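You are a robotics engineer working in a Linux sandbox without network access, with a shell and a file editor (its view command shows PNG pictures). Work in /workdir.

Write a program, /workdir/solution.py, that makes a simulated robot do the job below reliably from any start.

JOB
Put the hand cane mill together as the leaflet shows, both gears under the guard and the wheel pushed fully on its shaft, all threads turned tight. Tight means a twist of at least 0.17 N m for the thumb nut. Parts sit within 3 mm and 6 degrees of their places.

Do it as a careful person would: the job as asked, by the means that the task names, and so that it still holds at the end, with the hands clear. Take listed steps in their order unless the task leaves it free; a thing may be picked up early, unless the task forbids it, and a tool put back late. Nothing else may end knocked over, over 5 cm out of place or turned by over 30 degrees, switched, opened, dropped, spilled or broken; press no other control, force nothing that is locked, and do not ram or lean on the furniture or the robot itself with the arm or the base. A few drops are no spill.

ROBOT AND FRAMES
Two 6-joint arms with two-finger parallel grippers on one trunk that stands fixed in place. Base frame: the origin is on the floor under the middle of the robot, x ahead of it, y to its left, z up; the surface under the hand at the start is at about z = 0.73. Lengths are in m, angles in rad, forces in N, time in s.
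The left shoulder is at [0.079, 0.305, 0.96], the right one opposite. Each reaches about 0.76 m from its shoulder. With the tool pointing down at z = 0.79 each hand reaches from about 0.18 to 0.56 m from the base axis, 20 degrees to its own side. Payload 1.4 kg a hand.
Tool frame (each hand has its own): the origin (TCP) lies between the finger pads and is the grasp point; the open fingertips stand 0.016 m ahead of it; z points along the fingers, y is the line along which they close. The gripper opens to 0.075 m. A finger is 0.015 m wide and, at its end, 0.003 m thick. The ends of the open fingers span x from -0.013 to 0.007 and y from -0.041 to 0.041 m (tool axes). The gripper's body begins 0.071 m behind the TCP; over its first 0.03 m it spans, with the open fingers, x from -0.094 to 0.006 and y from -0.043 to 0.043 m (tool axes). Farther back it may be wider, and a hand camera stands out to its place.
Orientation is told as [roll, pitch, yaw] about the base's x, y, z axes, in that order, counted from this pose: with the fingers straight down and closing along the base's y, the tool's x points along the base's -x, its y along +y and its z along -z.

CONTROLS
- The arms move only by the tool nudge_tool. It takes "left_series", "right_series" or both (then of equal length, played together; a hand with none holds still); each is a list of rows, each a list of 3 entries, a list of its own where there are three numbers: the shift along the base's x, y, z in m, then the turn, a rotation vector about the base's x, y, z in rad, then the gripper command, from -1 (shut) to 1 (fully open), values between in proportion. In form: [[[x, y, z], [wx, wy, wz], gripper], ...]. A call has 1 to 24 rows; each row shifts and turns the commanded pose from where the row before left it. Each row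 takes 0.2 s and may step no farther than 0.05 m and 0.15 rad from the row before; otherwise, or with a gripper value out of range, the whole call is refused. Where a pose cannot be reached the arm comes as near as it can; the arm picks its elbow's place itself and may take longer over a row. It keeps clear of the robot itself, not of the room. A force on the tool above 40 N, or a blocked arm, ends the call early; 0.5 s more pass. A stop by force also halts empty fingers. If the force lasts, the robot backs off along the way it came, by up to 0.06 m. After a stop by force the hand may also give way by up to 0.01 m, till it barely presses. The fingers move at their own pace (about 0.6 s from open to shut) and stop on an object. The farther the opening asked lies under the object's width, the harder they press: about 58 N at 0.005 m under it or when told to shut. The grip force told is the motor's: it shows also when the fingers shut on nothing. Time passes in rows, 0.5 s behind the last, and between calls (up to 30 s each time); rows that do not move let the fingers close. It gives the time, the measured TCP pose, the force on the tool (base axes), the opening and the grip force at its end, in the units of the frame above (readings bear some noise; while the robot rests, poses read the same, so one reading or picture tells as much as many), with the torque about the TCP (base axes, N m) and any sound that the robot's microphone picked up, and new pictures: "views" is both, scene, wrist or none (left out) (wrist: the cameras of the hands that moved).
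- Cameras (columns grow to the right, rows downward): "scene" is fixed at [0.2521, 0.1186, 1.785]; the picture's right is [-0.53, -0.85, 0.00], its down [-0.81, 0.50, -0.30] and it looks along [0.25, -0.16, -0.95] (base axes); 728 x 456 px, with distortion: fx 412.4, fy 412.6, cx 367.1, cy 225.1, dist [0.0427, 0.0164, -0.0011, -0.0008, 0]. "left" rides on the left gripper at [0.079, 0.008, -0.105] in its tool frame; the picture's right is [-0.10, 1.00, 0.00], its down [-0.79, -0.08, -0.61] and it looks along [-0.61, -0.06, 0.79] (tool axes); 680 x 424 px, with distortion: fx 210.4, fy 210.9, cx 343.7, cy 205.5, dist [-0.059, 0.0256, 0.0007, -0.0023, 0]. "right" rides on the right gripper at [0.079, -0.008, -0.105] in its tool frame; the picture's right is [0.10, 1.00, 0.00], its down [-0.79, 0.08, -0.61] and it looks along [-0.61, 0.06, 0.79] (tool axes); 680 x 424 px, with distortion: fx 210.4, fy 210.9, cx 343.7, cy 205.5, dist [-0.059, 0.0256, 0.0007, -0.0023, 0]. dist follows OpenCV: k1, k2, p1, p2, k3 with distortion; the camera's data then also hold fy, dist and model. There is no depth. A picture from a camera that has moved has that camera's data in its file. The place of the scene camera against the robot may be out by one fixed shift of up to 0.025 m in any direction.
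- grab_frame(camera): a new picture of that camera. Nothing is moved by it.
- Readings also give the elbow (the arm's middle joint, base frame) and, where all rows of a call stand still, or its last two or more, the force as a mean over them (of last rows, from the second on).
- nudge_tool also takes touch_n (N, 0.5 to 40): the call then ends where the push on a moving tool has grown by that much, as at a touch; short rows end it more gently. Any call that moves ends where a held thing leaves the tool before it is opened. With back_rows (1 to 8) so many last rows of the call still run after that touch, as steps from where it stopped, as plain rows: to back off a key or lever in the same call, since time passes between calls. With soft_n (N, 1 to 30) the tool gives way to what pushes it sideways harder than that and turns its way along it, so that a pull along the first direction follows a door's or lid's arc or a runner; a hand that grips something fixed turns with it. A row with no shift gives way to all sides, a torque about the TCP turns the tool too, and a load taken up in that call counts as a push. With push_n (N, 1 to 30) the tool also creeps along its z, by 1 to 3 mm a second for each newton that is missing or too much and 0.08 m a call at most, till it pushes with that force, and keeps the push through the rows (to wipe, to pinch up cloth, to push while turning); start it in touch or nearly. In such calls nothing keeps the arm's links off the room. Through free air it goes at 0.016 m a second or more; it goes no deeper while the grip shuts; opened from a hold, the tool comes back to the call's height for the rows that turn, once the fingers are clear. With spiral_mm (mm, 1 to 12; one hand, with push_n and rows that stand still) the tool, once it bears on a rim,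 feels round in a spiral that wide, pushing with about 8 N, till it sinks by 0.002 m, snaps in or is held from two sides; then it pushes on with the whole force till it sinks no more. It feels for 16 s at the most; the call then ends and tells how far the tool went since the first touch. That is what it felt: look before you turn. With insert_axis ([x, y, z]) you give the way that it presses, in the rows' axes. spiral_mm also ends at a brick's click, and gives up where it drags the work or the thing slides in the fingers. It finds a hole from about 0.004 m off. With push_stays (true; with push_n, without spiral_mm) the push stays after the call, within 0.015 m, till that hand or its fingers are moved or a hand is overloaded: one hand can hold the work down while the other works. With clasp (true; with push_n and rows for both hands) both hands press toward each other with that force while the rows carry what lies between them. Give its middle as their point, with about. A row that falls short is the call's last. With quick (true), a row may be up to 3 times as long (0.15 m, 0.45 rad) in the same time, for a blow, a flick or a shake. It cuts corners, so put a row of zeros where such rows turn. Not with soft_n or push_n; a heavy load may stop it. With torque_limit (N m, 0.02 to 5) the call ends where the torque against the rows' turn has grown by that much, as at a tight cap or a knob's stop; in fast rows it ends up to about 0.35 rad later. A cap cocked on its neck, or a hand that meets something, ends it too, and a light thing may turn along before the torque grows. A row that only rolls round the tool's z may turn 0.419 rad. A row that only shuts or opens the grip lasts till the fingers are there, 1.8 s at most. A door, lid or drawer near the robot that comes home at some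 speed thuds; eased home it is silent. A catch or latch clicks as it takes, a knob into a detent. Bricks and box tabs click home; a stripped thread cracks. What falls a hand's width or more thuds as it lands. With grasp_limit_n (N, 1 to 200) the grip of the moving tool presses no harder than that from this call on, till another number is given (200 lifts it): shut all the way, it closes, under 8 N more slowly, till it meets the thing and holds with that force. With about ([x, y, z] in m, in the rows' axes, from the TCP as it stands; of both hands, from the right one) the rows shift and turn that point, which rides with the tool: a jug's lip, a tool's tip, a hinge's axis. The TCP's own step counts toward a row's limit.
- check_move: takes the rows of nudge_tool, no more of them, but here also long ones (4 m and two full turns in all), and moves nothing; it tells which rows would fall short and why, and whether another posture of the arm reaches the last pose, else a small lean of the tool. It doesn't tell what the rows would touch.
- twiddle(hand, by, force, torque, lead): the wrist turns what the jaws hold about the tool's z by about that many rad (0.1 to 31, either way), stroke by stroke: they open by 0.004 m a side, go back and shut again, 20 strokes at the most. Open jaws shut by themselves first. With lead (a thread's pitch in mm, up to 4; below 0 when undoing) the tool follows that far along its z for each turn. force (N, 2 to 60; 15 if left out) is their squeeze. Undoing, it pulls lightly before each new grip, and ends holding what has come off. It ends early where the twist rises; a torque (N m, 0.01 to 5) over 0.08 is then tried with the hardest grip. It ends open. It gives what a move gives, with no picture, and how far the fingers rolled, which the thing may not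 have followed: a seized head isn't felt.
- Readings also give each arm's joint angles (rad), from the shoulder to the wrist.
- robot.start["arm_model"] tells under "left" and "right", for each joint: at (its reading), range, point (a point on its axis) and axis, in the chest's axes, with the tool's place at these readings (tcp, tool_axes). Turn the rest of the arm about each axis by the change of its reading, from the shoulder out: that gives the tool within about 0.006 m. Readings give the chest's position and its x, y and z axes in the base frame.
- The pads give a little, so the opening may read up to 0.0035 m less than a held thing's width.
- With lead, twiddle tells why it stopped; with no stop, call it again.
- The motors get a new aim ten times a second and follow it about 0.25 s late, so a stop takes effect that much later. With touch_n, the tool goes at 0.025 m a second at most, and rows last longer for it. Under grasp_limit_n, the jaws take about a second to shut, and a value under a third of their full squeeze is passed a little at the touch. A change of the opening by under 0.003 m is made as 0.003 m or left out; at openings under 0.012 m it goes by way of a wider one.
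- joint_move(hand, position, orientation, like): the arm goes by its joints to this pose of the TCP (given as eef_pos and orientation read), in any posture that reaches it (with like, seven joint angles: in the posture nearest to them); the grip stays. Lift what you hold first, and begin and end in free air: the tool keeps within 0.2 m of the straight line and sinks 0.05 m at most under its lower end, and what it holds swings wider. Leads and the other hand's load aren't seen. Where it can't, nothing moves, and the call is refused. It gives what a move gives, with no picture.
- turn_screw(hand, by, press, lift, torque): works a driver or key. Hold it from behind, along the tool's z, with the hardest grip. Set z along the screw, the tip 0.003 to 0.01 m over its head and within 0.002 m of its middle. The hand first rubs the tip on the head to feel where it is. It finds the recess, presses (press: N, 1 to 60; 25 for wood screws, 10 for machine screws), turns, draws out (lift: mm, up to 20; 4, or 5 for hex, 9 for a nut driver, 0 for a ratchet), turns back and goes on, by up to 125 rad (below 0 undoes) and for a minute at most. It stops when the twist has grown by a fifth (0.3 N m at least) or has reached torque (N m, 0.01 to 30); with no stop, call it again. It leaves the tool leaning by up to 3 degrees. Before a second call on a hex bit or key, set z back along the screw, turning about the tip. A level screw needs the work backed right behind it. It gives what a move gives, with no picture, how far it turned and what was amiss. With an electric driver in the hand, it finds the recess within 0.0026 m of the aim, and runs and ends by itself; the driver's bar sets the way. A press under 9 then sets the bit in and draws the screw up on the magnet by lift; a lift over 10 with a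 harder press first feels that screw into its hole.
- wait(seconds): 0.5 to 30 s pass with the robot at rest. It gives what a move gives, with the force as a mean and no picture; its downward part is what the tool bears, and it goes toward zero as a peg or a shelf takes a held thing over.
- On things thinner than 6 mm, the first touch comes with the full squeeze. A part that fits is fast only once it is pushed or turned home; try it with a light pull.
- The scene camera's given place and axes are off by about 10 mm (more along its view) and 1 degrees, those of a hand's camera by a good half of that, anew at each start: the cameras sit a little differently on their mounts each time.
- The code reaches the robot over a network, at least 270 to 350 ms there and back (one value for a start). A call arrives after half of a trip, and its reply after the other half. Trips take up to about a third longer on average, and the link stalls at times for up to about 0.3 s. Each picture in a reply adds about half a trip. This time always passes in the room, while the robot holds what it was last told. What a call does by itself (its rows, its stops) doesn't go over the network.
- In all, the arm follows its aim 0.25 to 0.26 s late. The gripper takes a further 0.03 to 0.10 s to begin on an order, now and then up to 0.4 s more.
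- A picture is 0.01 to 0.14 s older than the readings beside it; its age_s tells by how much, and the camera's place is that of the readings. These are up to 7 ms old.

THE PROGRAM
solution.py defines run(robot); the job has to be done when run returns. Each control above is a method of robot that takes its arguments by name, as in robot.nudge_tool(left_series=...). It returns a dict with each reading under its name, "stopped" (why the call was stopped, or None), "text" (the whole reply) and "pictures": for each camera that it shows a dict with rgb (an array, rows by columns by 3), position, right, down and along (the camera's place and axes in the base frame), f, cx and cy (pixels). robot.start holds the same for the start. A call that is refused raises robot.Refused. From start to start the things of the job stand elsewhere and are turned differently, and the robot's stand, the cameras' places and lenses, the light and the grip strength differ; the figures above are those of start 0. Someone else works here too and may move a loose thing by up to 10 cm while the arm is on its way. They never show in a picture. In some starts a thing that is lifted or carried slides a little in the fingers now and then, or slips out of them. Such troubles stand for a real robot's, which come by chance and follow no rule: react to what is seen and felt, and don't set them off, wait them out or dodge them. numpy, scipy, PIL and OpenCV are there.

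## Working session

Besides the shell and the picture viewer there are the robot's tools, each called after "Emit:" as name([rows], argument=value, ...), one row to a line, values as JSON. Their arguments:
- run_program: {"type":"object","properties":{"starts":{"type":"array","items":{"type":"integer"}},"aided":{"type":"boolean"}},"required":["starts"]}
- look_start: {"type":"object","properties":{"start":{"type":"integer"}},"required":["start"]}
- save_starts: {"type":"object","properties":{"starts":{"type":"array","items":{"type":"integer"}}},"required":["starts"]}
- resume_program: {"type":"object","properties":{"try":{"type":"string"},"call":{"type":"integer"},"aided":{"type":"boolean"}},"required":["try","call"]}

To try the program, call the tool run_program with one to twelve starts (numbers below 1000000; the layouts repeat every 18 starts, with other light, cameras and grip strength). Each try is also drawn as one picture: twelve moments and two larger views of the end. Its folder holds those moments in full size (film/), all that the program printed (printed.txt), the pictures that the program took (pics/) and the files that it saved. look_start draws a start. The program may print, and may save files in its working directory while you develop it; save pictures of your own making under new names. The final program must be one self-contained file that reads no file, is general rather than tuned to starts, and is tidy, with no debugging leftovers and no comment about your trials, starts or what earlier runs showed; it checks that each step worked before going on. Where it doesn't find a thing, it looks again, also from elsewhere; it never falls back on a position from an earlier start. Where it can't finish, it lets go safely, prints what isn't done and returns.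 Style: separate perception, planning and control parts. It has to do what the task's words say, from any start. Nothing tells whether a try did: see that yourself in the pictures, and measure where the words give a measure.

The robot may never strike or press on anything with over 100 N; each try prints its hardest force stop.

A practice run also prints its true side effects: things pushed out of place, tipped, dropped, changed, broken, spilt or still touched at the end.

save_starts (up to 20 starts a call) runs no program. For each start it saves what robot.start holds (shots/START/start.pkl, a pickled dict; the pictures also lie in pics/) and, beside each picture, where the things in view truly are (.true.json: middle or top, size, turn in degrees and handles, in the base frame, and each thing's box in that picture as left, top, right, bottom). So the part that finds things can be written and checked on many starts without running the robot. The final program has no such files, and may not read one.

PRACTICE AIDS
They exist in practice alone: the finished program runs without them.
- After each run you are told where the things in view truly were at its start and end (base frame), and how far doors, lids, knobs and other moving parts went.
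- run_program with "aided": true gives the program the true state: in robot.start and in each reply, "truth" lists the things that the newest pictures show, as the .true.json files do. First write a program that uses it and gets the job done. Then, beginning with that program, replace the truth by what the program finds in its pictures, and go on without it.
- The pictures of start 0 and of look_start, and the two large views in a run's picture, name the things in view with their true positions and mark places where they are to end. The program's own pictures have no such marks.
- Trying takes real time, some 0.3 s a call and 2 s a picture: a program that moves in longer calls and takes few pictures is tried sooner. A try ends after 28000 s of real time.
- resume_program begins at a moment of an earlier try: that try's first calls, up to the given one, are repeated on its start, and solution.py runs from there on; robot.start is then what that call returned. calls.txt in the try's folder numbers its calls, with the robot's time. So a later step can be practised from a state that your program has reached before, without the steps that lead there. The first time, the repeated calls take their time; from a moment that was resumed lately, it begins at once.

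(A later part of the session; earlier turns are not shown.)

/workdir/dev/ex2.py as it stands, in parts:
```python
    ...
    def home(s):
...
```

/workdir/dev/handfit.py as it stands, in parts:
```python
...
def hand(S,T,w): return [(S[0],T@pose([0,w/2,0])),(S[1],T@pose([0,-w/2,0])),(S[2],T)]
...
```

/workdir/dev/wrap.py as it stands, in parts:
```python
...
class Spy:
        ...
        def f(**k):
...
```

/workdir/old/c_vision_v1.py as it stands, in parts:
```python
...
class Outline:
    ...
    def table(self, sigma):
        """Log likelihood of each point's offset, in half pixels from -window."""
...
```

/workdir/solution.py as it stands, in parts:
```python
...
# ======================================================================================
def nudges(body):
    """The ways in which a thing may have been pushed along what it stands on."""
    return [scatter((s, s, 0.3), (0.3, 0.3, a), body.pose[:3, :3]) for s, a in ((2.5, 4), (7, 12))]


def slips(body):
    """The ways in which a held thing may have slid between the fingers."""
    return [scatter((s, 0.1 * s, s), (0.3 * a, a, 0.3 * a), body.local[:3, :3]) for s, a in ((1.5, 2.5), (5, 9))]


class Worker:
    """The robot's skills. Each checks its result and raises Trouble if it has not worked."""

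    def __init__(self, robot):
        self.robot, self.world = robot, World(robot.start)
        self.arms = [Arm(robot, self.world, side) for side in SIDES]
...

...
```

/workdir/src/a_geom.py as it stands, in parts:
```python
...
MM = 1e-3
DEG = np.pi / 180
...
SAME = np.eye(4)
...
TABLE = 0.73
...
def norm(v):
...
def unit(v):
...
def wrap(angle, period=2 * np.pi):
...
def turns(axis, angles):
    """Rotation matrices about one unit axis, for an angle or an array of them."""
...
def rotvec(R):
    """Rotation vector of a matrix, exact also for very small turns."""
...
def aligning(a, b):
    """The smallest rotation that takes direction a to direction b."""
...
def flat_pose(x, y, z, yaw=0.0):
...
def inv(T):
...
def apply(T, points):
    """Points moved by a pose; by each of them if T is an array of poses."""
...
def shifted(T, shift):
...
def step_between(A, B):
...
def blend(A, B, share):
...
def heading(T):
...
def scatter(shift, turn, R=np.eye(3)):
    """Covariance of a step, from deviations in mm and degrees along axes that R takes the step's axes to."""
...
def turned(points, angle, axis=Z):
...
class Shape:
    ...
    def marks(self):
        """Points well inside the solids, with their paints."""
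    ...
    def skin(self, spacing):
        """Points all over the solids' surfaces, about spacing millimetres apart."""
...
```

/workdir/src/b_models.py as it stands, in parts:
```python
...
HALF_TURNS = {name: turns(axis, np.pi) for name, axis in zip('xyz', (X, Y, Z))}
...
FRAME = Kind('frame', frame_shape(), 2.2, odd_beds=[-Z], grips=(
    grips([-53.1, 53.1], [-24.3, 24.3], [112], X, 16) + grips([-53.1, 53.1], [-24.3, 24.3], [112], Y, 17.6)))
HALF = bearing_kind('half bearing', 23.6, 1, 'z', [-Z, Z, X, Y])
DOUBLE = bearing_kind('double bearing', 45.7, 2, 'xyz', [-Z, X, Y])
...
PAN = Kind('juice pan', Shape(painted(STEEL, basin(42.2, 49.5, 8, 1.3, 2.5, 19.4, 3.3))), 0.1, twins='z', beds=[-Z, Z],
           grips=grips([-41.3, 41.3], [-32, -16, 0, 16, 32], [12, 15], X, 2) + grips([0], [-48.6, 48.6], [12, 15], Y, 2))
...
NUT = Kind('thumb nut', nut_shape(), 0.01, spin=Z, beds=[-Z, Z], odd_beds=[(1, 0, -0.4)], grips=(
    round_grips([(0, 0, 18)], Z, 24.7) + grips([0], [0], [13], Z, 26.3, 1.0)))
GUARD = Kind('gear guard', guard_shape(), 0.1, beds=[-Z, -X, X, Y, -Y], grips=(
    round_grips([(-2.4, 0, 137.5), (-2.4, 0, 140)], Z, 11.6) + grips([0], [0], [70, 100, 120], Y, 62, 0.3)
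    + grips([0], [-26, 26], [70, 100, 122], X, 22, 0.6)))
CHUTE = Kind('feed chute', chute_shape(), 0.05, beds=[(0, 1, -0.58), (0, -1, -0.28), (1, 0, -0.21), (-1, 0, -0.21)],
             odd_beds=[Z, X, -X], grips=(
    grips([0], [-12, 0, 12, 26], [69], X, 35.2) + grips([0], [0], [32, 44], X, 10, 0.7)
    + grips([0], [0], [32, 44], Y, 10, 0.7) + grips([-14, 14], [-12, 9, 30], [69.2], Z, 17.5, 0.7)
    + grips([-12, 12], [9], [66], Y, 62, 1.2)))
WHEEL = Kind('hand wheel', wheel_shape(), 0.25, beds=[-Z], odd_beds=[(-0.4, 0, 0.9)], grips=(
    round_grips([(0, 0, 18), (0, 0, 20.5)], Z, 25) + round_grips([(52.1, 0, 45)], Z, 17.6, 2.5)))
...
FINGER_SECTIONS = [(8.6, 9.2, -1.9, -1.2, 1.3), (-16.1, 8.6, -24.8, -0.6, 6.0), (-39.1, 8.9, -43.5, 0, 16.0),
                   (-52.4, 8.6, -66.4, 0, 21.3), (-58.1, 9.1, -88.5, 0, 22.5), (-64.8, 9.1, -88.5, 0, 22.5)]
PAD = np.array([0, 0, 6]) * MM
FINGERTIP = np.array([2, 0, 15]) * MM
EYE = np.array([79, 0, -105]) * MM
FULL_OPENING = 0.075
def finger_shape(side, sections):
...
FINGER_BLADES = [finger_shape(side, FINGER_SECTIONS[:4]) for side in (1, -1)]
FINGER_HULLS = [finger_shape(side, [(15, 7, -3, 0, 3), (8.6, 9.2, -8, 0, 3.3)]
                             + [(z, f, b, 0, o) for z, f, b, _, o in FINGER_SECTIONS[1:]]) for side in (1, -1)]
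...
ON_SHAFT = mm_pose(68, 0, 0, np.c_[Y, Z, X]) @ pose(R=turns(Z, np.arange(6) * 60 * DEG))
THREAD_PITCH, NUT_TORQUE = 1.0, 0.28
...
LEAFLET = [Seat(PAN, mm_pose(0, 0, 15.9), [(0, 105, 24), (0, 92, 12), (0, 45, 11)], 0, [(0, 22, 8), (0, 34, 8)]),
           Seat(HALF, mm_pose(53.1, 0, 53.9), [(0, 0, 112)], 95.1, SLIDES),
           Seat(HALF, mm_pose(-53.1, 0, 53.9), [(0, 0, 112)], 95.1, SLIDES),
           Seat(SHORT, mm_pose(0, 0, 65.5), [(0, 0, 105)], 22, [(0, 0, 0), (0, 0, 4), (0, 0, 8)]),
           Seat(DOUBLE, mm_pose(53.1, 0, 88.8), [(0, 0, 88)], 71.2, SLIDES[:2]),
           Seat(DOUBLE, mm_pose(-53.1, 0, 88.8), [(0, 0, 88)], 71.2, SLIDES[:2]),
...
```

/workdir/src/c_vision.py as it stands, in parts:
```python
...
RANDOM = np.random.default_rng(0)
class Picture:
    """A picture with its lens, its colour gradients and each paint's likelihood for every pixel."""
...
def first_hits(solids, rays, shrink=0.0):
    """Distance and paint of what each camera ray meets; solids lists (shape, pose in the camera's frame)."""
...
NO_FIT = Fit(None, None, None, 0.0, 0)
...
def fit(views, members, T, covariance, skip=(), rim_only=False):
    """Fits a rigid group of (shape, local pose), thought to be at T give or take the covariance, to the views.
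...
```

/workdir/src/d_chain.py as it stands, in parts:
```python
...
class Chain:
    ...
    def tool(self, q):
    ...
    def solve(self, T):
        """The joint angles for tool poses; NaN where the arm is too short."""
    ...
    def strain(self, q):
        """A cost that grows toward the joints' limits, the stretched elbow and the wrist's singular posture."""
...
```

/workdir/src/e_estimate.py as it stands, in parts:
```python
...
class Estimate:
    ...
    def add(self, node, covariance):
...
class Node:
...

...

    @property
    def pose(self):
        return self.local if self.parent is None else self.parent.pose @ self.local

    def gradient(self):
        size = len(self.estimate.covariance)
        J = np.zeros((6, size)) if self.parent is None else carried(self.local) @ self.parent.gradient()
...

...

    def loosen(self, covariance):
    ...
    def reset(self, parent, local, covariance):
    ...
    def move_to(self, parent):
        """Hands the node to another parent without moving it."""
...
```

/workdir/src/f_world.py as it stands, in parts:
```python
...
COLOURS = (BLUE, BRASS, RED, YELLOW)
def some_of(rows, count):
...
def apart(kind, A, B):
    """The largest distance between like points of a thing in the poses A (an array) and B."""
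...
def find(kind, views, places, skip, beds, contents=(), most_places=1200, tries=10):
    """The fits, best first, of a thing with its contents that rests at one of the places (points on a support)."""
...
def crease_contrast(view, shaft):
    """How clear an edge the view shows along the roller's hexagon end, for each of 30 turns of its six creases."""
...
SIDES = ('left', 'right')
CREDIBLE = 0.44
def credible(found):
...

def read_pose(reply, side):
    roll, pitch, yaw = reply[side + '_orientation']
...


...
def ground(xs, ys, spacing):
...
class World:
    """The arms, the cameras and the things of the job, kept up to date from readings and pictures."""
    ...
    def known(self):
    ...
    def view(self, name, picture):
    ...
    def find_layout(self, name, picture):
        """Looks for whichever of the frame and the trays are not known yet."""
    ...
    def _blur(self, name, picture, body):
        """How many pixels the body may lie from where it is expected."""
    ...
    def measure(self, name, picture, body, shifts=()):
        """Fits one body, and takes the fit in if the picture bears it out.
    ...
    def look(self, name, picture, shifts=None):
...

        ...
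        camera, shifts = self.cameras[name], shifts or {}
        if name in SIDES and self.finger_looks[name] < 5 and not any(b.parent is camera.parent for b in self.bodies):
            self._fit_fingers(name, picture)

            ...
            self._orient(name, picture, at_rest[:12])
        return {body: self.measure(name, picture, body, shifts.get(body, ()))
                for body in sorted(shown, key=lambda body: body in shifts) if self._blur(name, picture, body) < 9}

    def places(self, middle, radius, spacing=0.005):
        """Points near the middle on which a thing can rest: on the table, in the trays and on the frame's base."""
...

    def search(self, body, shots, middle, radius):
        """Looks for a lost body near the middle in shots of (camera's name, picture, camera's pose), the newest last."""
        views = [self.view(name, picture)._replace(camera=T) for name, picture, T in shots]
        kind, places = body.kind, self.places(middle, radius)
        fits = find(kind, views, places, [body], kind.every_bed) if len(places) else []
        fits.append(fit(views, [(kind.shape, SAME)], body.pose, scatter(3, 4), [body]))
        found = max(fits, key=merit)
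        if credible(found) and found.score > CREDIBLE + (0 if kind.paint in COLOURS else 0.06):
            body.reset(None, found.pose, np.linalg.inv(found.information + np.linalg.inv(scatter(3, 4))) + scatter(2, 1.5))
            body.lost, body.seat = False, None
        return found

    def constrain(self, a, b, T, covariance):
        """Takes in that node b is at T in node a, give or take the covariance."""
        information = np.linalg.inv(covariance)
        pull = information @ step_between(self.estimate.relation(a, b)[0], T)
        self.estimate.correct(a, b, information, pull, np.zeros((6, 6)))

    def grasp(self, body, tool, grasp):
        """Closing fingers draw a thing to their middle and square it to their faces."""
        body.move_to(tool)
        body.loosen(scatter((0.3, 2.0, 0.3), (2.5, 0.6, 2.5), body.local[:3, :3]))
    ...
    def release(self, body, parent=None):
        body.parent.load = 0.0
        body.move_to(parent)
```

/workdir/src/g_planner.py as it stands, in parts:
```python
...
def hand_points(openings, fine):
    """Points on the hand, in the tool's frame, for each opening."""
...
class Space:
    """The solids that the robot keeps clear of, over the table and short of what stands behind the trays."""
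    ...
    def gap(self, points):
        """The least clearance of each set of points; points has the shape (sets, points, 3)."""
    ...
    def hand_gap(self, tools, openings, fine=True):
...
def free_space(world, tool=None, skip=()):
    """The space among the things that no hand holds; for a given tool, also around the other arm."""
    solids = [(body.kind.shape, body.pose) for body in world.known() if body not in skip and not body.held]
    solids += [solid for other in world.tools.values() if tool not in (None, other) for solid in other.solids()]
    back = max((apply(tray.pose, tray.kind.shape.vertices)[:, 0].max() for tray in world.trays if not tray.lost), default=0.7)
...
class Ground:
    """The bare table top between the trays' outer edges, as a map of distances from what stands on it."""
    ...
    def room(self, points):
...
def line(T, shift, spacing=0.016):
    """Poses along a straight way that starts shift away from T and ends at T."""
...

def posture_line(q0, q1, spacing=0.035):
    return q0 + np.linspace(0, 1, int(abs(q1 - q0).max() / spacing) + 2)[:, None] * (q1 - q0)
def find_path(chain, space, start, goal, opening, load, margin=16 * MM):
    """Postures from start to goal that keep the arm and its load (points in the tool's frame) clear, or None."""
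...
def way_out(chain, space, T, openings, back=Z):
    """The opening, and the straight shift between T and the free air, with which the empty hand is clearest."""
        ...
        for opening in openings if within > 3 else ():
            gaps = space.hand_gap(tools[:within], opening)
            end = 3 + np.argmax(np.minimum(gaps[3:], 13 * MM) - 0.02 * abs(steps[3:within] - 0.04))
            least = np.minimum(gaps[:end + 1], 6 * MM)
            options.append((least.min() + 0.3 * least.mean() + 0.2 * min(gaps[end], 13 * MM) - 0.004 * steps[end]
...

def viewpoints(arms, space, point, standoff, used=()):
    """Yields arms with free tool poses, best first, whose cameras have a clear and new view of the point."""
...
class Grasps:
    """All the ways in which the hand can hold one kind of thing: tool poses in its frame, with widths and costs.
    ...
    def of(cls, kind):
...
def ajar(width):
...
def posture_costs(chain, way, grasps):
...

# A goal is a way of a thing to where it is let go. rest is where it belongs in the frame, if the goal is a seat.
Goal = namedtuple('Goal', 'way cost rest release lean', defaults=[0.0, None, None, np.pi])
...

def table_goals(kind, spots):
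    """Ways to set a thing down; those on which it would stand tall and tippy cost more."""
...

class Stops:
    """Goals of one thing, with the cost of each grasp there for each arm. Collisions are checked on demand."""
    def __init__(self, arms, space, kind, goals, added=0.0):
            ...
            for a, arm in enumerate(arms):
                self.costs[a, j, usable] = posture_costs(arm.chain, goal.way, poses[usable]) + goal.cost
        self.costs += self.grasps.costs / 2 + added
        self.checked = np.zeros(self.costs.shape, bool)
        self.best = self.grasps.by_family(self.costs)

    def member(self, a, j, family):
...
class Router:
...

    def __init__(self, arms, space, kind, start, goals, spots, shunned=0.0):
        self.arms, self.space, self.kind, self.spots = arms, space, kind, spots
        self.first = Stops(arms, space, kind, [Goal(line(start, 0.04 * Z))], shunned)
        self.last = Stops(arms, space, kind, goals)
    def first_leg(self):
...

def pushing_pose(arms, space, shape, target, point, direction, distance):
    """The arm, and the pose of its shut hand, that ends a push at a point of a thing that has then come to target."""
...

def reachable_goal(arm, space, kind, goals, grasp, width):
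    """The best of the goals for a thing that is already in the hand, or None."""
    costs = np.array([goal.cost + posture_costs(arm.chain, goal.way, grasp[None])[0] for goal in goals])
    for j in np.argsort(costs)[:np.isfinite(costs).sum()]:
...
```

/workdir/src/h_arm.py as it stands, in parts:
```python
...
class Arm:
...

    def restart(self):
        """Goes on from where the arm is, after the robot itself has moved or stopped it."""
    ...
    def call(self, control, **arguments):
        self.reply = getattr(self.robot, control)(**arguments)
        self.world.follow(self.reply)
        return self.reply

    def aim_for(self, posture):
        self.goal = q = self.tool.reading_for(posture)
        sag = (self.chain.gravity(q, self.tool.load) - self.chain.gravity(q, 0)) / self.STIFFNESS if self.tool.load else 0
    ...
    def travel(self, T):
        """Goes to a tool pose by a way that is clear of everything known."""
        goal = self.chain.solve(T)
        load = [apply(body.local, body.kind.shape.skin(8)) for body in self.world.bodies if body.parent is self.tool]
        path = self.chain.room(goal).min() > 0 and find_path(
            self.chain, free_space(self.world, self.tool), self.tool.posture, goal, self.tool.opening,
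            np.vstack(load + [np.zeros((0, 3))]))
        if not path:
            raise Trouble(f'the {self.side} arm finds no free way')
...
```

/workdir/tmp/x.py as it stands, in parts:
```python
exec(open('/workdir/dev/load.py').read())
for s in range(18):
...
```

```bash
cd /workdir && cp -r src tmp/src_ctx5 && python - <<'E'
import sys;sys.path.insert(0,'/workdir/dev');from ed import *
# ---- models
cut('b_models.py','FINGER_HULLS = ','PALM = ','''FINGER_HULLS = [finger_shape(side, [(15, 7, -3, 0, 3), (8.6, 9.2, -10.4, 0, 3.3)]
                             + [(z, front, max(1.16 * z - 20.4, -88.5), 0, outer) for z, front, _, _, outer in FINGER_SECTIONS[1:]])
                for side in (1, -1)]
''')
# ---- world
cut('f_world.py','''        return {body: self.measure(name, picture, body, shifts.get(body, ()))''','''    def places(''','''        shown.sort(key=lambda body: body in shifts and body is not self.frame)
        shifts = {self.frame: nudges(self.frame)[:1], **shifts}
        return {body: self.measure(name, picture, body, shifts.get(body, ()))
                for body in shown if self._blur(name, picture, body) < 9}

''')
cut('f_world.py','''    def search(self, body, shots''','''    def constrain(''','''    def search(self, body, shots, middle, radius):
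        """Fits, best first, of a lost body near the middle in shots of (camera's name, picture, camera's pose)."""
        views = [self.view(name, picture)._replace(camera=T) for name, picture, T in shots]
        kind, places = body.kind, self.places(middle, radius)
        fits = find(kind, views, places, [body], kind.every_bed) if len(places) else []
        fits.append(fit(views, [(kind.shape, SAME)], body.pose, scatter(3, 4), [body]))
        return sorted((f for f in fits if f.count >= 25 and self._has_room(body, f.pose)), key=merit, reverse=True)

    def _has_room(self, body, T):
        points = apply(T, body.kind.shape.marks[:, :3])
        return all((other.kind.shape.distance(apply(inv(other.pose), points)) < -3 * MM).mean() < 0.2
                   for other in self.known() if other is not body)

    def adopt(self, body, found):
        """Takes a fit as the pose of a body that was lost."""
        body.reset(None, found.pose, np.linalg.inv(found.information + np.linalg.inv(scatter(3, 4))) + scatter(2, 1.5))
        body.lost, body.seat = False, None
        if (abs(apply(inv(self.frame.pose) @ body.pose, body.kind.shape.middle)[:2]) < (0.125, 0.085)).all():
            body.move_to(self.frame)

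''')
cut('i_skills.py','def nudges(body)','class Worker','')
sub('f_world.py','''def read_pose(reply, side):''','''def nudges(body):
    """The ways in which a thing may have been pushed along what it stands on."""
    return [scatter((s, s, 0.3), (0.3, 0.3, a), body.pose[:3, :3]) for s, a in ((2.5, 4), (7, 12))]


def slips(body):
    """The ways in which a held thing may have slid between the fingers."""
    return [scatter((s, 0.1 * s, s), (0.3 * a, a, 0.3 * a), body.local[:3, :3]) for s, a in ((1.5, 2.5), (5, 9))]


def middle_of(body):
    return apply(body.pose, body.kind.shape.middle)


def read_pose(reply, side):''')
sub('f_world.py','''        body.parent.load = 0.0
        body.move_to(parent)''','''        body.parent.load = 0.0
        body.move_to(parent)

    def load_of(self, tool):
        return next((body for body in self.parts if body.parent is tool), None)''')
sub('f_world.py','''and not any(b.parent is camera.parent for b in self.bodies):''','''and not self.load_of(camera.parent):''')
# ---- planner
sub('g_planner.py','''    """The space among the things that no hand holds; for a given tool, also around the other arm."""
    solids = [(body.kind.shape, body.pose) for body in world.known() if body not in skip and not body.held]
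''','''    """The space among the things that no hand holds; for a given tool, also around the other arm and its load."""
    solids = [(body.kind.shape, body.pose) for body in world.known()
              if body not in skip and not (body.held and tool in (None, body.parent))]
''')
sub('g_planner.py','''            gaps = space.hand_gap(tools[:within], opening)
''','''            gaps = space.hand_gap(tools[:within], opening)
            gaps[0] = space.hand_gap(tools[[0] * 4], np.linspace(openings[-1], opening, 4)).min()
''')
sub('g_planner.py','''def viewpoints(arms''','''def lifting_way(space, shape, T, leads):
    """The way, ending at T, along which a thing best comes free: straight up, or through the shifts in leads."""
    def merit_of(way):
        gaps = space.gap(apply(way, shape.skin(6)))
        return min(gaps[0], 8 * MM) + 3 * min(gaps[:-1].min() + 2 * MM, 0) - 1e-5 * len(way)

    return max([line(T, height * Z) for height in (0.04, 0.07, 0.1, 0.13)] + [polyline(T, leads)] * bool(len(leads)), key=merit_of)


def viewpoints(arms''')
sub('g_planner.py','''def posture_line(''','''def polyline(T, shifts):
    """Poses along a way that leads through the shifts from T and ends at T."""
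    corners = np.vstack([shifts, np.zeros(3)])
    return np.concatenate([line(shifted(T, b), a - b)[:-1] for a, b in zip(corners, corners[1:])] + [T[None]])


def posture_line(''')
cut('g_planner.py','''# A goal is a way''','''def table_goals''','''def blindness(space, shape, T, grasps):
    """The share of a thing at T that other things hide from the hand's camera, for each grasp."""
    eyes = apply(T @ grasps, [EYE])[:, 0]
    return np.mean([first_hits([(solid, shifted(P, -point)) for solid, P in space.solids], unit(eyes - point))[0]
                    < norm(eyes - point) for point in apply(T, some_of(shape.marks[:, :3], 6))], axis=0)


# A goal is a way of a thing to where it is let go. If it is a seat, rest is where the thing belongs in the frame and
# mouth is its pose as it meets the seat.
Goal = namedtuple('Goal', 'way cost rest release mouth lean', defaults=[0.0, None, None, None, np.pi])
Leg = namedtuple('Leg', 'arm grasp width goal')


def seat_goals(seat, frame, rests):
    lead = np.array(seat.lead) * MM
    return [Goal(frame @ polyline(shifted(rest, release), lead - release), 0.5 * k, rest, release,
                 frame @ shifted(rest, (seat.depth + 4) * MM * unit(lead[-1])), seat.lean * DEG)
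            for rest in rests for k, release in enumerate(np.array(seat.release) * MM)]


''')
sub('g_planner.py','''                self.costs[a, j, usable] = posture_costs(arm.chain, goal.way, poses[usable]) + goal.cost
''','''                self.costs[a, j, usable] = posture_costs(arm.chain, goal.way, poses[usable]) + goal.cost
            if goal.rest is not None:
                usable = np.isfinite(self.costs[:, j]).any(0)
                self.costs[:, j, usable] += 2 * blindness(space, kind.shape, goal.mouth, poses[usable]) ** 2
''')
sub('g_planner.py','''    def __init__(self, arms, space, kind, start, goals, spots, shunned=0.0):''','''    def __init__(self, arms, space, kind, lift, goals, spots, shunned=0.0):''')
sub('g_planner.py','''[Goal(line(start, 0.04 * Z))], shunned)''','''[Goal(lift)], shunned)''')
cut('g_planner.py','''def pushing_pose''','''def reachable_goal''','''def pushing_pose(arms, space, shape, target, point, direction, across, opening, distance):
    """The arm, and the pose of its hand, that ends a push at a point of a thing that has then come to target.

    The fingertips stand side by side along across.
    """
    ahead = np.c_[np.cross(across, direction), across, direction]
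    tilted = turns(across, np.arange(-75, 76, 5) * DEG) @ ahead
    R = np.concatenate([tilted, tilted @ HALF_TURNS['z']])
    tools = pose(point - R @ FINGERTIP, R)
    costs = np.array([np.maximum(*(arm.chain.strain(arm.chain.solve(shifted(tools, -d * direction))) for d in (0, distance)))
                      + 0.1 * np.nan_to_num(norm(arm.chain.solve(tools) - arm.tool.q)) for arm in arms])
    costs += 2 * (1 - R[:, :, 2] @ unit(direction - Z))
    thing, backs = Space([(shape, target)], floor=-np.inf), np.arange(0, 14, 0.5) * MM
    for a, k in zip(*np.unravel_index(np.argsort(costs, axis=None)[:np.isfinite(costs).sum()], costs.shape)):
        clear = thing.hand_gap(shifted(tools[k], -backs[:, None] * direction), opening) > 0
        T = shifted(tools[k], -backs[clear.argmax()] * direction)
        if clear.any() and space.hand_gap(line(T, -distance * direction, 0.008), opening).min() > 2 * MM:
            return arms[a], T
    return None, None


''')
sub('g_planner.py','''    """The best of the goals for a thing that is already in the hand, or None."""
    costs = np.array([goal.cost + posture_costs''','''    """A good one of the goals for a thing that is already in the hand, or None."""
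    costs = np.array([goal.cost + 0.2 * RANDOM.random() + posture_costs''')
# ---- arm
sub('h_arm.py','''        self.reply = getattr(self.robot, control)(**arguments)
''','''        try:
            self.reply = getattr(self.robot, control)(**arguments)
        except self.robot.Refused as refusal:
            self.restart()
            raise Trouble(f'the robot refused: {refusal}')
''')
sub('h_arm.py','''        goal = self.chain.solve(T)
        load = [apply(body.local, body.kind.shape.skin(8)) for body in self.world.bodies if body.parent is self.tool]
        path = self.chain.room(goal).min() > 0 and find_path(
            self.chain, free_space(self.world, self.tool), self.tool.posture, goal, self.tool.opening,
            np.vstack(load + [np.zeros((0, 3))]))
''','''        goal, body = self.chain.solve(T), self.load
        load = apply(body.local, body.kind.shape.skin(8)) if body else np.zeros((0, 3))
        path = self.chain.room(goal).min() > 0 and find_path(
            self.chain, free_space(self.world, self.tool), self.tool.posture, goal, self.tool.opening, load)
''')
sub('h_arm.py','''    def restart(self):''','''    @property
    def load(self):
        return self.world.load_of(self.tool)

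    def restart(self):''')
E
cat > src/i_skills.py <<'E'


# ======================================================================================
# Control: looking
# ======================================================================================
class Looker:
    """Moves the hands' cameras about to learn where things are."""

    def __init__(self, robot):
        self.robot, self.world = robot, World(robot.start)
        self.arms = [Arm(robot, self.world, side) for side in SIDES]
        self.shots = []

    def use(self, arm):
        """Gets the other arm out of the way, unless it holds something."""
        for other in self.arms:
            if other is not arm and not other.load:
                other.park()

    def look(self, name, shifts=None, data=None):
        """Takes in a picture, and marks as lost the loose things that it should show but does not."""
        world, picture = self.world, Picture(data or self.robot.grab_frame(camera=name)['pictures'][name])
        if name == 'scene':
            world.find_layout(name, picture)
        fits = world.look(name, picture, shifts)
        self.shots = self.shots[-7:] + [(name, picture, world.cameras[name].pose)]
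        if sum(map(credible, fits.values())) >= 2:
            for body, found in fits.items():
                if body.parent is not world.frame and not body.held and body not in world.trays:
                    body.lost = found.count >= (150 if body is world.frame else 40) and found.score < 0.25
        return fits

    def inspect(self, point, standoff, used=(), shifts=None, arms=None):
        """Looks at a point with a free hand's camera, from a direction unlike those used; gives the fits and the direction."""
        free = [arm for arm in self.arms if not arm.load]
        space = free_space(self.world, free[0].tool if len(free) == 1 else None)
        for arm, T in itertools.islice(viewpoints(arms or free, space, point, standoff, used), 4):
            try:
                self.use(arm)
                if arm.grip < 0.9 and free_space(self.world).hand_gap(arm.tool.pose[None], FULL_OPENING)[0] > 5 * MM:
                    arm.open(FULL_OPENING)
                arm.travel(T)
            except Trouble:
                continue
            if arm.grip < 0.9:
                arm.open(FULL_OPENING)
            return self.look(arm.side, shifts), unit(point - apply(T, EYE))
        raise Trouble('no camera gets a view of the place')

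    def survey(self):
        """Finds the frame, the trays and the parts, and with that how the arms and the cameras are off."""
        world = self.world
        for name in ('scene',) + SIDES:
            self.look(name, data=self.robot.start['pictures'][name])
        if any(body.lost for body in [world.frame] + world.trays):
            self.use(None)
            self.look('scene')
        if any(body.lost for body in world.trays):
            raise Trouble('the trays are not in sight')
        for arm, tray in zip(self.arms[::-1], world.trays[::-1]):
            between = (tray.pose[:3, 3] + world.frame.pose[:3, 3]) / 2
            for point, standoff in ((tray.pose[:3, 3], 0.26), (tray.pose[:3, 3], 0.17), (between, 0.24)):
                self.inspect(point, standoff, arms=[arm])
        self._turn_frame_right()

    def _turn_frame_right(self):
        """The frame's two sides look much alike; keeps the way round that the last pictures bear out better."""
        world, frame = self.world, self.world.frame
        views = [world.view(name, picture)._replace(camera=T) for name, picture, T in self.shots[-6:]]
        other = frame.pose @ pose(R=HALF_TURNS['z'])
        fits = [[fit([view], [(FRAME.shape, SAME)], T, scatter(2, 0.5), [frame]) for view in views] for T in (frame.pose, other)]
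        scores = [sum(found.score * found.count ** 0.5 for found in row) for row in fits]
        if scores[1] > scores[0]:
            frame.reset(None, other, scatter((2, 2, 0.3), (0.05, 0.05, 0.7)))
        return scores

    def locate_frame(self):
        frame, used = self.world.frame, []
        self.use(None)
        self.look('scene')
        for standoff in (0.26, 0.2, 0.2):
            if frame.lost:
                raise Trouble('the frame is not to be found')
            used.append(self.inspect(middle_of(frame), standoff, used)[1])
        self.shots = self.shots[-4:]
        self._turn_frame_right()

    def _hunches(self, body):
        """Yields places where a lost part may be: by the last pictures, by the fixed camera, and then anywhere."""
        world, last = self.world, np.r_[middle_of(body)[:2], TABLE + 0.02]
        if self.shots[-1][0] in SIDES:
            fits = world.search(body, self.shots[-1:], last, 0.33)
            yield from (apply(found.pose, body.kind.shape.middle) for found in fits[:2] if credible(found))
        yield last
        self.use(None)
        self.look('scene')
        shots = self.shots[-1:]
        for radius in (0.16, 0.8):
            yield from (apply(found.pose, body.kind.shape.middle) for found in world.search(body, shots, last, radius)[:3])
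        yield from sorted(ground((0.27, 0.75), (-0.52, 0.6), 0.15) + 0.02 * Z, key=lambda point: norm(point - last))

    def locate(self, body):
        """Finds a lost part, and confirms it from close by."""
        world, kind, seen = self.world, body.kind, []
        sure = CREDIBLE + (0.06 if kind.paint in COLOURS else 0.14)
        for point in self._hunches(body):
            if any(norm(point - other) < 0.04 for other in seen):
                continue
            seen.append(point)
            try:
                ray = self.inspect(point, min(0.06 + 1.6 * kind.shape.radius, 0.19))[1]
                for found in filter(credible, world.search(body, self.shots[-1:], point, 0.12)[:1]):
                    world.adopt(body, found)
                    self.inspect(middle_of(body), 0.06 + 0.6 * kind.shape.radius, [ray])
                    body.lost = True
                    for closer in world.search(body, self.shots[-1:], middle_of(body), 0.025)[:1]:
                        if closer.score > sure and closer.count >= 50:
                            return world.adopt(body, closer)
            except Trouble:
                body.lost = True
        raise Trouble(f'the {kind.name} is not to be found')

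    def read_shaft(self):
        """Finds how the long roller's hexagon end is turned."""
        world, shaft, used, contrast = self.world, self.world.shaft, [], 0
        for _ in range(3):
            used.append(self.inspect(apply(shaft.pose, 85 * MM * X), 0.07, used)[1])
            contrast = contrast + crease_contrast(world.view(*self.shots[-1][:2]), shaft)
            if len(used) > 1 and contrast.max() > 4 * np.median(contrast):
                break
        spin = pose(R=turns(X, wrap(contrast.argmax() * 2 * DEG, 60 * DEG)))
        shaft.reset(world.frame, shaft.local @ spin, scatter(0.3, (1, 0.1, 0.1)))

    def spot(self, arm, body):
        """Looks at a body that the hand is about to take, and makes sure that it still is where it was."""
        before = body.pose
        found = self.look(arm.side, {body: nudges(body)}).get(body, NO_FIT)
        if found.count >= 40 and not credible(found):
            body.lost = True
        if body.lost or apart(body.kind, before[None], body.pose)[0] > 8 * MM:
            raise Trouble(f'the {body.kind.name} is not where it was')

    def watch(self, arm):
        """Looks at the thing in the hand, which may have slid or slipped out."""
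        body = arm.load
        if arm.emptied:
            raise Trouble(f'the {body.kind.name} has slipped out')
        if body.lost:
            return
        body.loosen(scatter(0.08, 0.1))
        found = self.look(arm.side, {body: slips(body)}).get(body, NO_FIT)
        if found.count >= 25 and not credible(found):
            wider = [scatter((s, 3, s), (6, a, 6), body.local[:3, :3]) for s in (6, 12) for a in (15, 35)]
            found = self.world.measure(arm.side, self.shots[-1][1], body, wider)
        if found.count >= 25 and found.score < 0.3:
            body.lost = True
            raise Trouble(f'the {body.kind.name} is not in the hand as it was')
        if self.world.frame.lost:
            raise Trouble('the frame is not where it was')


# ======================================================================================
# Control: picking, placing, pushing and turning
# ======================================================================================
class Worker(Looker):
    """The hands' skills. Each checks its result and raises Trouble if it has not worked."""

    def close_on(self, body, leg):
        """Brings the hand to a grasp, looking as it comes nearer, and closes the fingers."""
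        arm = leg.arm
        openings = [min(ajar(leg.width) + more * MM, FULL_OPENING) for more in (14, 7, 0)]
        opening, out = way_out(arm.chain, free_space(self.world, arm.tool), body.pose @ leg.grasp, openings)
        arm.open(opening)
        arm.travel(shifted(body.pose @ leg.grasp, out))
        self.spot(arm, body)
        arm.settle(shifted(body.pose @ leg.grasp, out), unit(out), 2 * MM)
        outside = arm.tool.pose
        try:
            for share in (0.45, 0.0):
                arm.glide([shifted(body.pose @ leg.grasp, share * out + 2 * MM * unit(out))])
                if norm(arm.lag()) > 5.5 * MM:
                    raise Trouble(f'the fingers met something on their way to the {body.kind.name}')
                arm.learn(0.5)
                self.spot(arm, body)
            arm.settle(body.pose @ leg.grasp, unit(out), 0.9 * MM, PAD, tries=3)
            arm.open(0)
            if abs(arm.tool.opening - leg.width + 0.7 * MM) > 3.2 * MM or arm.tool.opening < 0.8 * MM:
                arm.open(opening)
                raise Trouble(f'the fingers did not close well on the {body.kind.name}')
        except Trouble:
            arm.glide([outside])
            raise

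    def withdraw(self, arm, back=Z):
        """Opens the fingers and draws the hand out into the free air."""
        T = arm.tool.pose
        openings = [min(ajar(arm.tool.opening) + more * MM, FULL_OPENING) for more in (7, 0)]
        opening, out = way_out(arm.chain, free_space(self.world, arm.tool), T, openings, back)
        arm.open(opening)
        if arm.miss(T) > 2 * MM:
            arm.learn(1.0)
            arm.glide([T])
        arm.glide([shifted(T, out)])

    def carry_frame(self, legs):
        """Carries the frame, which is too heavy for one hand, along the legs' way."""
        frame, holding = self.world.frame, []
        self.use(None)
        try:
            for leg in legs:
                self.close_on(frame, leg)
                holding.append(leg.arm)
            grasps = [inv(frame.pose) @ arm.tool.pose for arm in self.arms]
            try:
                self._lift_along(grasps, legs[0].goal.way @ inv(legs[0].goal.way[0]) @ frame.pose)
            finally:
                self._lower(grasps)
        finally:
            for arm in holding[::-1]:
                self.withdraw(arm)
                self.look(arm.side, {frame: nudges(frame)})

    def _lift_along(self, grasps, way):
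        for arm in self.arms:
            arm.tool.load = FRAME.mass / 2
        for stretch in [way[:1]] * 3 + np.array_split(way[1:], 3):
            glide_together(self.arms, grasps, shifted(stretch, 0.012 * Z))
            for arm in self.arms:
                arm.learn(0.5)

    def _lower(self, grasps):
        def standing():
            T = blend(*[arm.tool.pose @ inv(grasp) for arm, grasp in zip(self.arms, grasps)], 0.5)
            return flat_pose(*T[:2, 3], TABLE, heading(T))

        self.world.frame.reset(None, standing(), scatter((4, 4, 0.3), (0.05, 0.05, 2)))
        way = self.world.frame.pose[None]
        glide_together(self.arms, grasps, way, 0.004)
        for arm in self.arms:
            arm.tool.load, arm.trim = 0.0, np.zeros(6)
        glide_together(self.arms, grasps, way, 0.004)

    def pick(self, body, leg, lift):
        """Takes hold of a part and brings it out along lift, a way that ends where it lies."""
        arm, shifts = leg.arm, (lift[::-1] - lift[-1])[1:, :3, 3]
        self.use(arm)
        self.close_on(body, leg)
        self.world.grasp(body, arm.tool, leg.grasp)
        body.seat, arm.held_width = None, arm.tool.opening
        T = arm.tool.pose
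        arm.glide([shifted(T, shifts[0])], pace=0.005)
        if norm(arm.lag()) > 11 * MM:
            self.let_go(arm, self.world.frame)
            raise Trouble(f'the {body.kind.name} is stuck')
        arm.learn(0.7)
        arm.glide(shifted(T, shifts[1:]))
        self.watch(arm)

    def let_go(self, arm, parent=None, back=Z):
        self.world.release(arm.load, parent)
        arm.relax()
        self.withdraw(arm, back)

    def set_down(self, arm, way):
        """Stands the held thing on the table. If it is not known how it sits in the hand, feels for the table from higher up."""
        body = arm.load
        height = (body.kind.shape.radius if body.lost else 0) + 6 * MM
        arm.travel(shifted(way[0], (height - 6 * MM) * Z) @ inv(body.local))
        self.watch(arm)
        corners = apply(way[-1] @ inv(body.local), hand_points(arm.tool.opening, False))
        if corners[:, 2].min() < TABLE and not body.lost:
            raise Trouble(f'the {body.kind.name} has slid in the fingers')
        start = shifted(way[-1], height * Z) @ inv(body.local)
        arm.glide([start])
        arm.settle(start, Z, 1.2 * MM)
        arm.advance(start, -Z, 2 * height + 2 * MM, 3.5 * MM, 2.2 * MM)
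        self.let_go(arm)
        body.loosen(scatter(1.5, 2))
        if not credible(self.look(arm.side, {body: [scatter(3, 4)] + nudges(body)}).get(body, NO_FIT)):
            body.lost = True

    def insert(self, arm, seat, goal):
        """Puts the held part into its seat, or as near to it as the fingers fit, and lets go."""
        body, frame, lead = arm.load, self.world.frame, np.array(seat.lead) * MM

        def tool_at(offset):
            return frame.pose @ shifted(goal.rest, offset) @ inv(body.local)

        arm.travel(tool_at(lead[0]))
        self.watch(arm)
        arm.settle(tool_at(lead[0]), Z, 1.2 * MM)
        trail, back = [arm.tool.pose], frame.pose[:3, :3] @ unit(lead[-1]) if seat.depth else Z
        try:
            for corner in lead[1:]:
                self.watch(arm)
                arm.glide([tool_at(corner)], pace=0.008)
                arm.settle(tool_at(corner), Z, 1.0 * MM, tries=2)
                trail.append(arm.tool.pose)
            if seat.depth:
                start = self._enter(arm, seat, goal.rest, tool_at)
                self._slide_home(arm, start, back, (seat.depth - 6.5) * MM - norm(goal.release), not goal.release.any())
            else:
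                arm.glide([tool_at(goal.release)], pace=0.008)
            self.watch(arm)
        except Trouble:
            arm.glide([shifted(arm.tool.pose, (trail[-1] - arm.tool.pose)[:3, 3] @ back * back)] + trail[::-1])
            raise
        self.let_go(arm, frame, back)
        drop = (goal.rest - body.local)[2, 3] * goal.release.any()
        body.reset(frame, shifted(body.local, drop * Z), scatter(0.6, 1))
        frame.loosen(scatter((0.3, 0.3, 0), (0, 0, 0.1)))

    def _enter(self, arm, seat, rest, tool_at):
        """Gets the held part past the mouth of its seat, trying beside the aim where it stands on the rim.

        After some misses the other hand's camera helps from the side.
        """
        body, frame, out = arm.load, self.world.frame, unit(np.array(seat.lead[-1], float))
        back, across = frame.pose[:3, :3] @ out, aligning(Z, out)[:, :2]
        heights = body.kind.shape.vertices @ (out @ rest[:3, :3])
        nose = body.kind.shape.vertices[heights < heights.min() + 0.1 * MM].mean(0)
        grid = np.array(list(itertools.product(np.arange(-3.4, 3.5, 0.2), repeat=2))) * MM
        hover, used = (seat.depth + 2.5) * MM * out, []
        for attempt in range(15):
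            if attempt in (0, 3, 9):
                chance = np.exp(-0.5 * (norm(grid) / ((0.8 + attempt / 15) * MM)) ** 2)
            if attempt in (3, 9):
                body.loosen(scatter(0.7, 1.5))
                used.append(self._glance(apply(body.pose, nose), used))
            aside = across @ grid[chance.argmax()]
            for _ in range(4 if attempt % 3 == 0 else 1):
                arm.settle(tool_at(hover + aside), back, 0.5 * MM, apply(body.local, nose))
                self.watch(arm)
                if arm.miss(tool_at(hover + aside), apply(body.local, nose)) < 0.7 * MM:
                    break
            start = tool_at(hover + aside)
            if arm.advance(start, -back, 9 * MM, 4.5 * MM, 3.5 * MM) > 6 * MM:
                return shifted(start, -9 * MM * back)
            tried = (apply(inv(frame.pose) @ body.pose, nose) - apply(rest, nose)) @ across
            chance *= 1 - 0.9 * np.exp(-0.5 * (norm(grid - tried) / (0.55 * MM)) ** 2)
            arm.glide([shifted(start, 2 * MM * back)], pace=0.005)
        raise Trouble(f'the {body.kind.name} does not go into its seat')

    def _glance(self, point, used):
        """A look with the free hand's camera while the other holds a part; gives its direction."""
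        try:
            ray = self.inspect(point, 0.09, used)[1]
        except Trouble:
            ray = np.zeros(3)
        self.use(None)
        return ray

    @staticmethod
    def _slide_home(arm, start, back, distance, till_touch):
        if distance > 4 * MM:
            gone = arm.advance(start, -back, distance - 2 * MM, 11 * MM, 4 * MM)
            start, distance = shifted(start, -gone * back), distance - gone
        arm.advance(start, -back, max(distance, 0) + (7 if till_touch else 0.1) * MM, 3.5 * MM, 2.5 * MM)

    def push(self, body, distance, point, direction, across, opening):
        """Pushes a part in the frame along with the fingertips, watching it go. All is told in the frame's axes."""
        world, frame, R = self.world, self.world.frame, self.world.frame.pose[:3, :3]
        target, run_up = shifted(body.local, distance * direction), distance + 6 * MM
        arm, T = pushing_pose(self.arms, free_space(world, skip=[body]), body.kind.shape, frame.pose @ target,
                              apply(frame.pose, point + distance * direction), R @ direction, R @ across, opening, run_up)
        if arm is None:
            raise Trouble(f'no hand can push the {body.kind.name}')
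        self.use(arm)
        arm.open(opening)
        start = shifted(inv(frame.pose) @ T, -run_up * direction)
        out = way_out(arm.chain, free_space(world, arm.tool), frame.pose @ start, [opening])[1]
        arm.travel(shifted(frame.pose @ start, out))
        for share in (0.4, 0.0):
            self.look(arm.side)
            arm.glide([shifted(frame.pose @ start, share * out)])
        arm.settle(frame.pose @ start, unit(out), 0.7 * MM)
        start, gone = arm.tool.pose, 5 * MM
        for _ in range(14):
            left = (apply(target, body.kind.shape.middle) - apply(body.local, body.kind.shape.middle)) @ direction
            if left < 0.5 * MM or arm.lag() @ R @ direction > 6 * MM:
                break
            step = min(0.6 * left + 0.4 * MM, 10 * MM)
            gone += step
            arm.glide([shifted(start, gone * R @ direction)], pace=0.005)
            body.reset(frame, shifted(body.local, step * direction), scatter(1.5, 1.5))
            self.look(arm.side, {body: [scatter(4, 4)]})
        arm.trim = np.zeros(6)
        T = shifted(arm.tool.pose, -5 * MM * R @ direction)
        arm.glide([T, shifted(T, way_out(arm.chain, free_space(world, arm.tool), T, [opening])[1])])

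    def tighten(self, body, seat):
        """Screws a nut that stands on its stud down, setting the hand anew for each spell of turning.

        It is tight once it is down and the twist has twice in a row risen to the torque.
        """
        frame, stops = self.world.frame, 0

        def knob():
            return np.r_[seat.pose[:2, 3], body.local[2, 3] + 21 * MM]

        for _ in range(16):
            arm, T = twisting_pose(self.arms, apply(frame.pose, knob()))
            above = inv(frame.pose) @ shifted(T, 24 * MM * Z)
            self.use(arm)
            arm.open(0.038)
            arm.travel(frame.pose @ above)
            if not credible(self.look(arm.side, {body: [scatter((0.1, 0.1, 2), 0.1)]}).get(body, NO_FIT)):
                body.lost = True
                raise Trouble('the thumb nut is not on its stud')
            height = body.local[2, 3] - seat.pose[2, 3]
            if stops >= 2 and height < 1.8 * MM:
                return
            T = frame.pose @ pose(knob() + PAD, above[:3, :3])
            arm.glide([T])
            arm.settle(T, Z, 0.8 * MM)
            reply = arm.call('twiddle', hand=arm.side, by=7.0, lead=THREAD_PITCH, torque=NUT_TORQUE)
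            arm.restart()
            stops = stops + 1 if 'twist' in (reply['stopped'] or '') else 0
            height = max(height - abs(reply.get('fingers rolled', 0)) / (2 * np.pi) * THREAD_PITCH * MM, 0)
            body.reset(frame, shifted(seat.pose, height * Z), scatter((0.1, 0.1, 0.6), 0.1))
            arm.glide([shifted(arm.tool.pose, 28 * MM * Z)])
        raise Trouble('the thumb nut does not turn tight')
E
cat > src/j_job.py <<'E'


# ======================================================================================
# The job
# ======================================================================================
Deviation = namedtuple('Deviation', 'rest shift short aside turn')


def deviation(frame, body, seat):
    """How a part differs from the nearest like pose of its seat, in the frame's axes."""
    kind, T = body.kind, inv(frame.pose) @ body.pose
    rests, spin = seat.pose @ kind.twins, Z if kind is WHEEL else kind.spin
    rest = rests[np.argmax(np.einsum('kij,ij->k', rests[:, :3, :3], T[:3, :3]))]
    if spin is not None:
        rest = pose(rest[:3, 3], aligning(T[:3, :3] @ spin, rest[:3, :3] @ spin) @ T[:3, :3])
    shift = apply(T, kind.shape.middle) - apply(rest, kind.shape.middle)
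    out = unit(np.array(seat.lead[-1], float)) if seat.depth else Z
    return Deviation(rest, shift, shift @ out, norm(shift - shift @ out * out), norm(rotvec(rest[:3, :3].T @ T[:3, :3])))


def is_home(kind, off):
    """Whether a part is home. A seat guides a part that is fully in, but for the pan, which has play all round."""
    if kind is PAN:
        return off.short < 1.6 * MM and off.turn < 3 * DEG and (off.aside < 2.1 * MM or norm(off.shift[:2] * (0.3, 1)) < 1.3 * MM)
    return abs(off.short - 2 * MM * (kind is not WHEEL) + 3 * MM) < 9 * MM and off.short < 1.9 * MM and off.aside < 3.8 * MM and off.turn < 5 * DEG


class Job(Worker):
    """Goes through the leaflet, step by step."""

    def __init__(self, robot):
        super().__init__(robot)
        self.missing = set()

    def choose(self, seat):
        """The spare part that best suits a seat: the right way up, and on the seat's side."""
        world = self.world
        side = np.sign((world.frame.pose[:3, :3] @ seat.pose[:3, 3])[1])
        spare = [body for body in world.parts if body.kind is seat.kind and not body.seat]
        return max(spare, key=lambda body: body.pose[2, 2] * seat.pose[2, 2] + side * body.pose[1, 3] - 9 * body.lost)

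    def goals(self, seat, twins):
        """The ways into a seat. The wheel's hole has to line up with the flats of its shaft."""
        rests = self.world.shaft.local @ ON_SHAFT if seat.kind is WHEEL else seat.pose @ twins
        return seat_goals(seat, self.world.frame.pose, rests)

    def spots(self, body):
        return Ground(free_space(self.world, skip=[body]), self.world.trays).spots(body.kind.shape.radius)

    def find_strays(self):
        """Looks for whatever has gone from its place, so that the hands keep clear of it."""
        if self.world.frame.lost:
            self.locate_frame()
        for body in self.world.parts:
            if body.lost and body not in self.missing:
                self.missing.add(body)
                self.locate(body)
                self.missing.remove(body)

    def recover(self, trouble):
        """Notes what has slipped out of the hands."""
        print(f'Trying again: {trouble}.')
        for arm in self.arms:
            if arm.emptied:
                arm.load.lost = True
                self.world.release(arm.load)

    def place_frame(self):
        """Stands the frame where the hands reach all round it."""
        world, frame = self.world, self.world.frame
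        for _ in range(10):
            try:
                self.find_strays()
                space = free_space(world, skip=[frame])
                floor = Ground(space, world.trays)
                site = work_site(floor)
                step = step_between(frame.pose, site)
                if norm(step[:2]) < 0.02 and abs(step[5]) < 7 * DEG:
                    return
                legs = carrying_legs(self.arms, space, frame_path(floor, frame.pose, site))
                if legs is None:
                    raise Trouble('the hands cannot carry the frame')
                self.carry_frame(legs)
            except Trouble as trouble:
                self.recover(trouble)
        raise Trouble('the frame could not be stood in front of the robot')

    def fetch(self, body, seat, tried):
        """Picks a part up with the first grasp of its best route to the seat, and gives that leg's goal."""
        if seat.kind is WHEEL:
            self.read_shaft()
        frame, poses, space = self.world.frame, Grasps.of(body.kind).poses, free_space(self.world, skip=[body])
        shunned = sum(1.5 * np.exp(-(norm((poses - grasp)[:, :3].reshape(-1, 12)) / 0.6) ** 2) for grasp in tried)
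        leads, shift = np.array(seat.lead) * MM, deviation(frame, body, seat).shift
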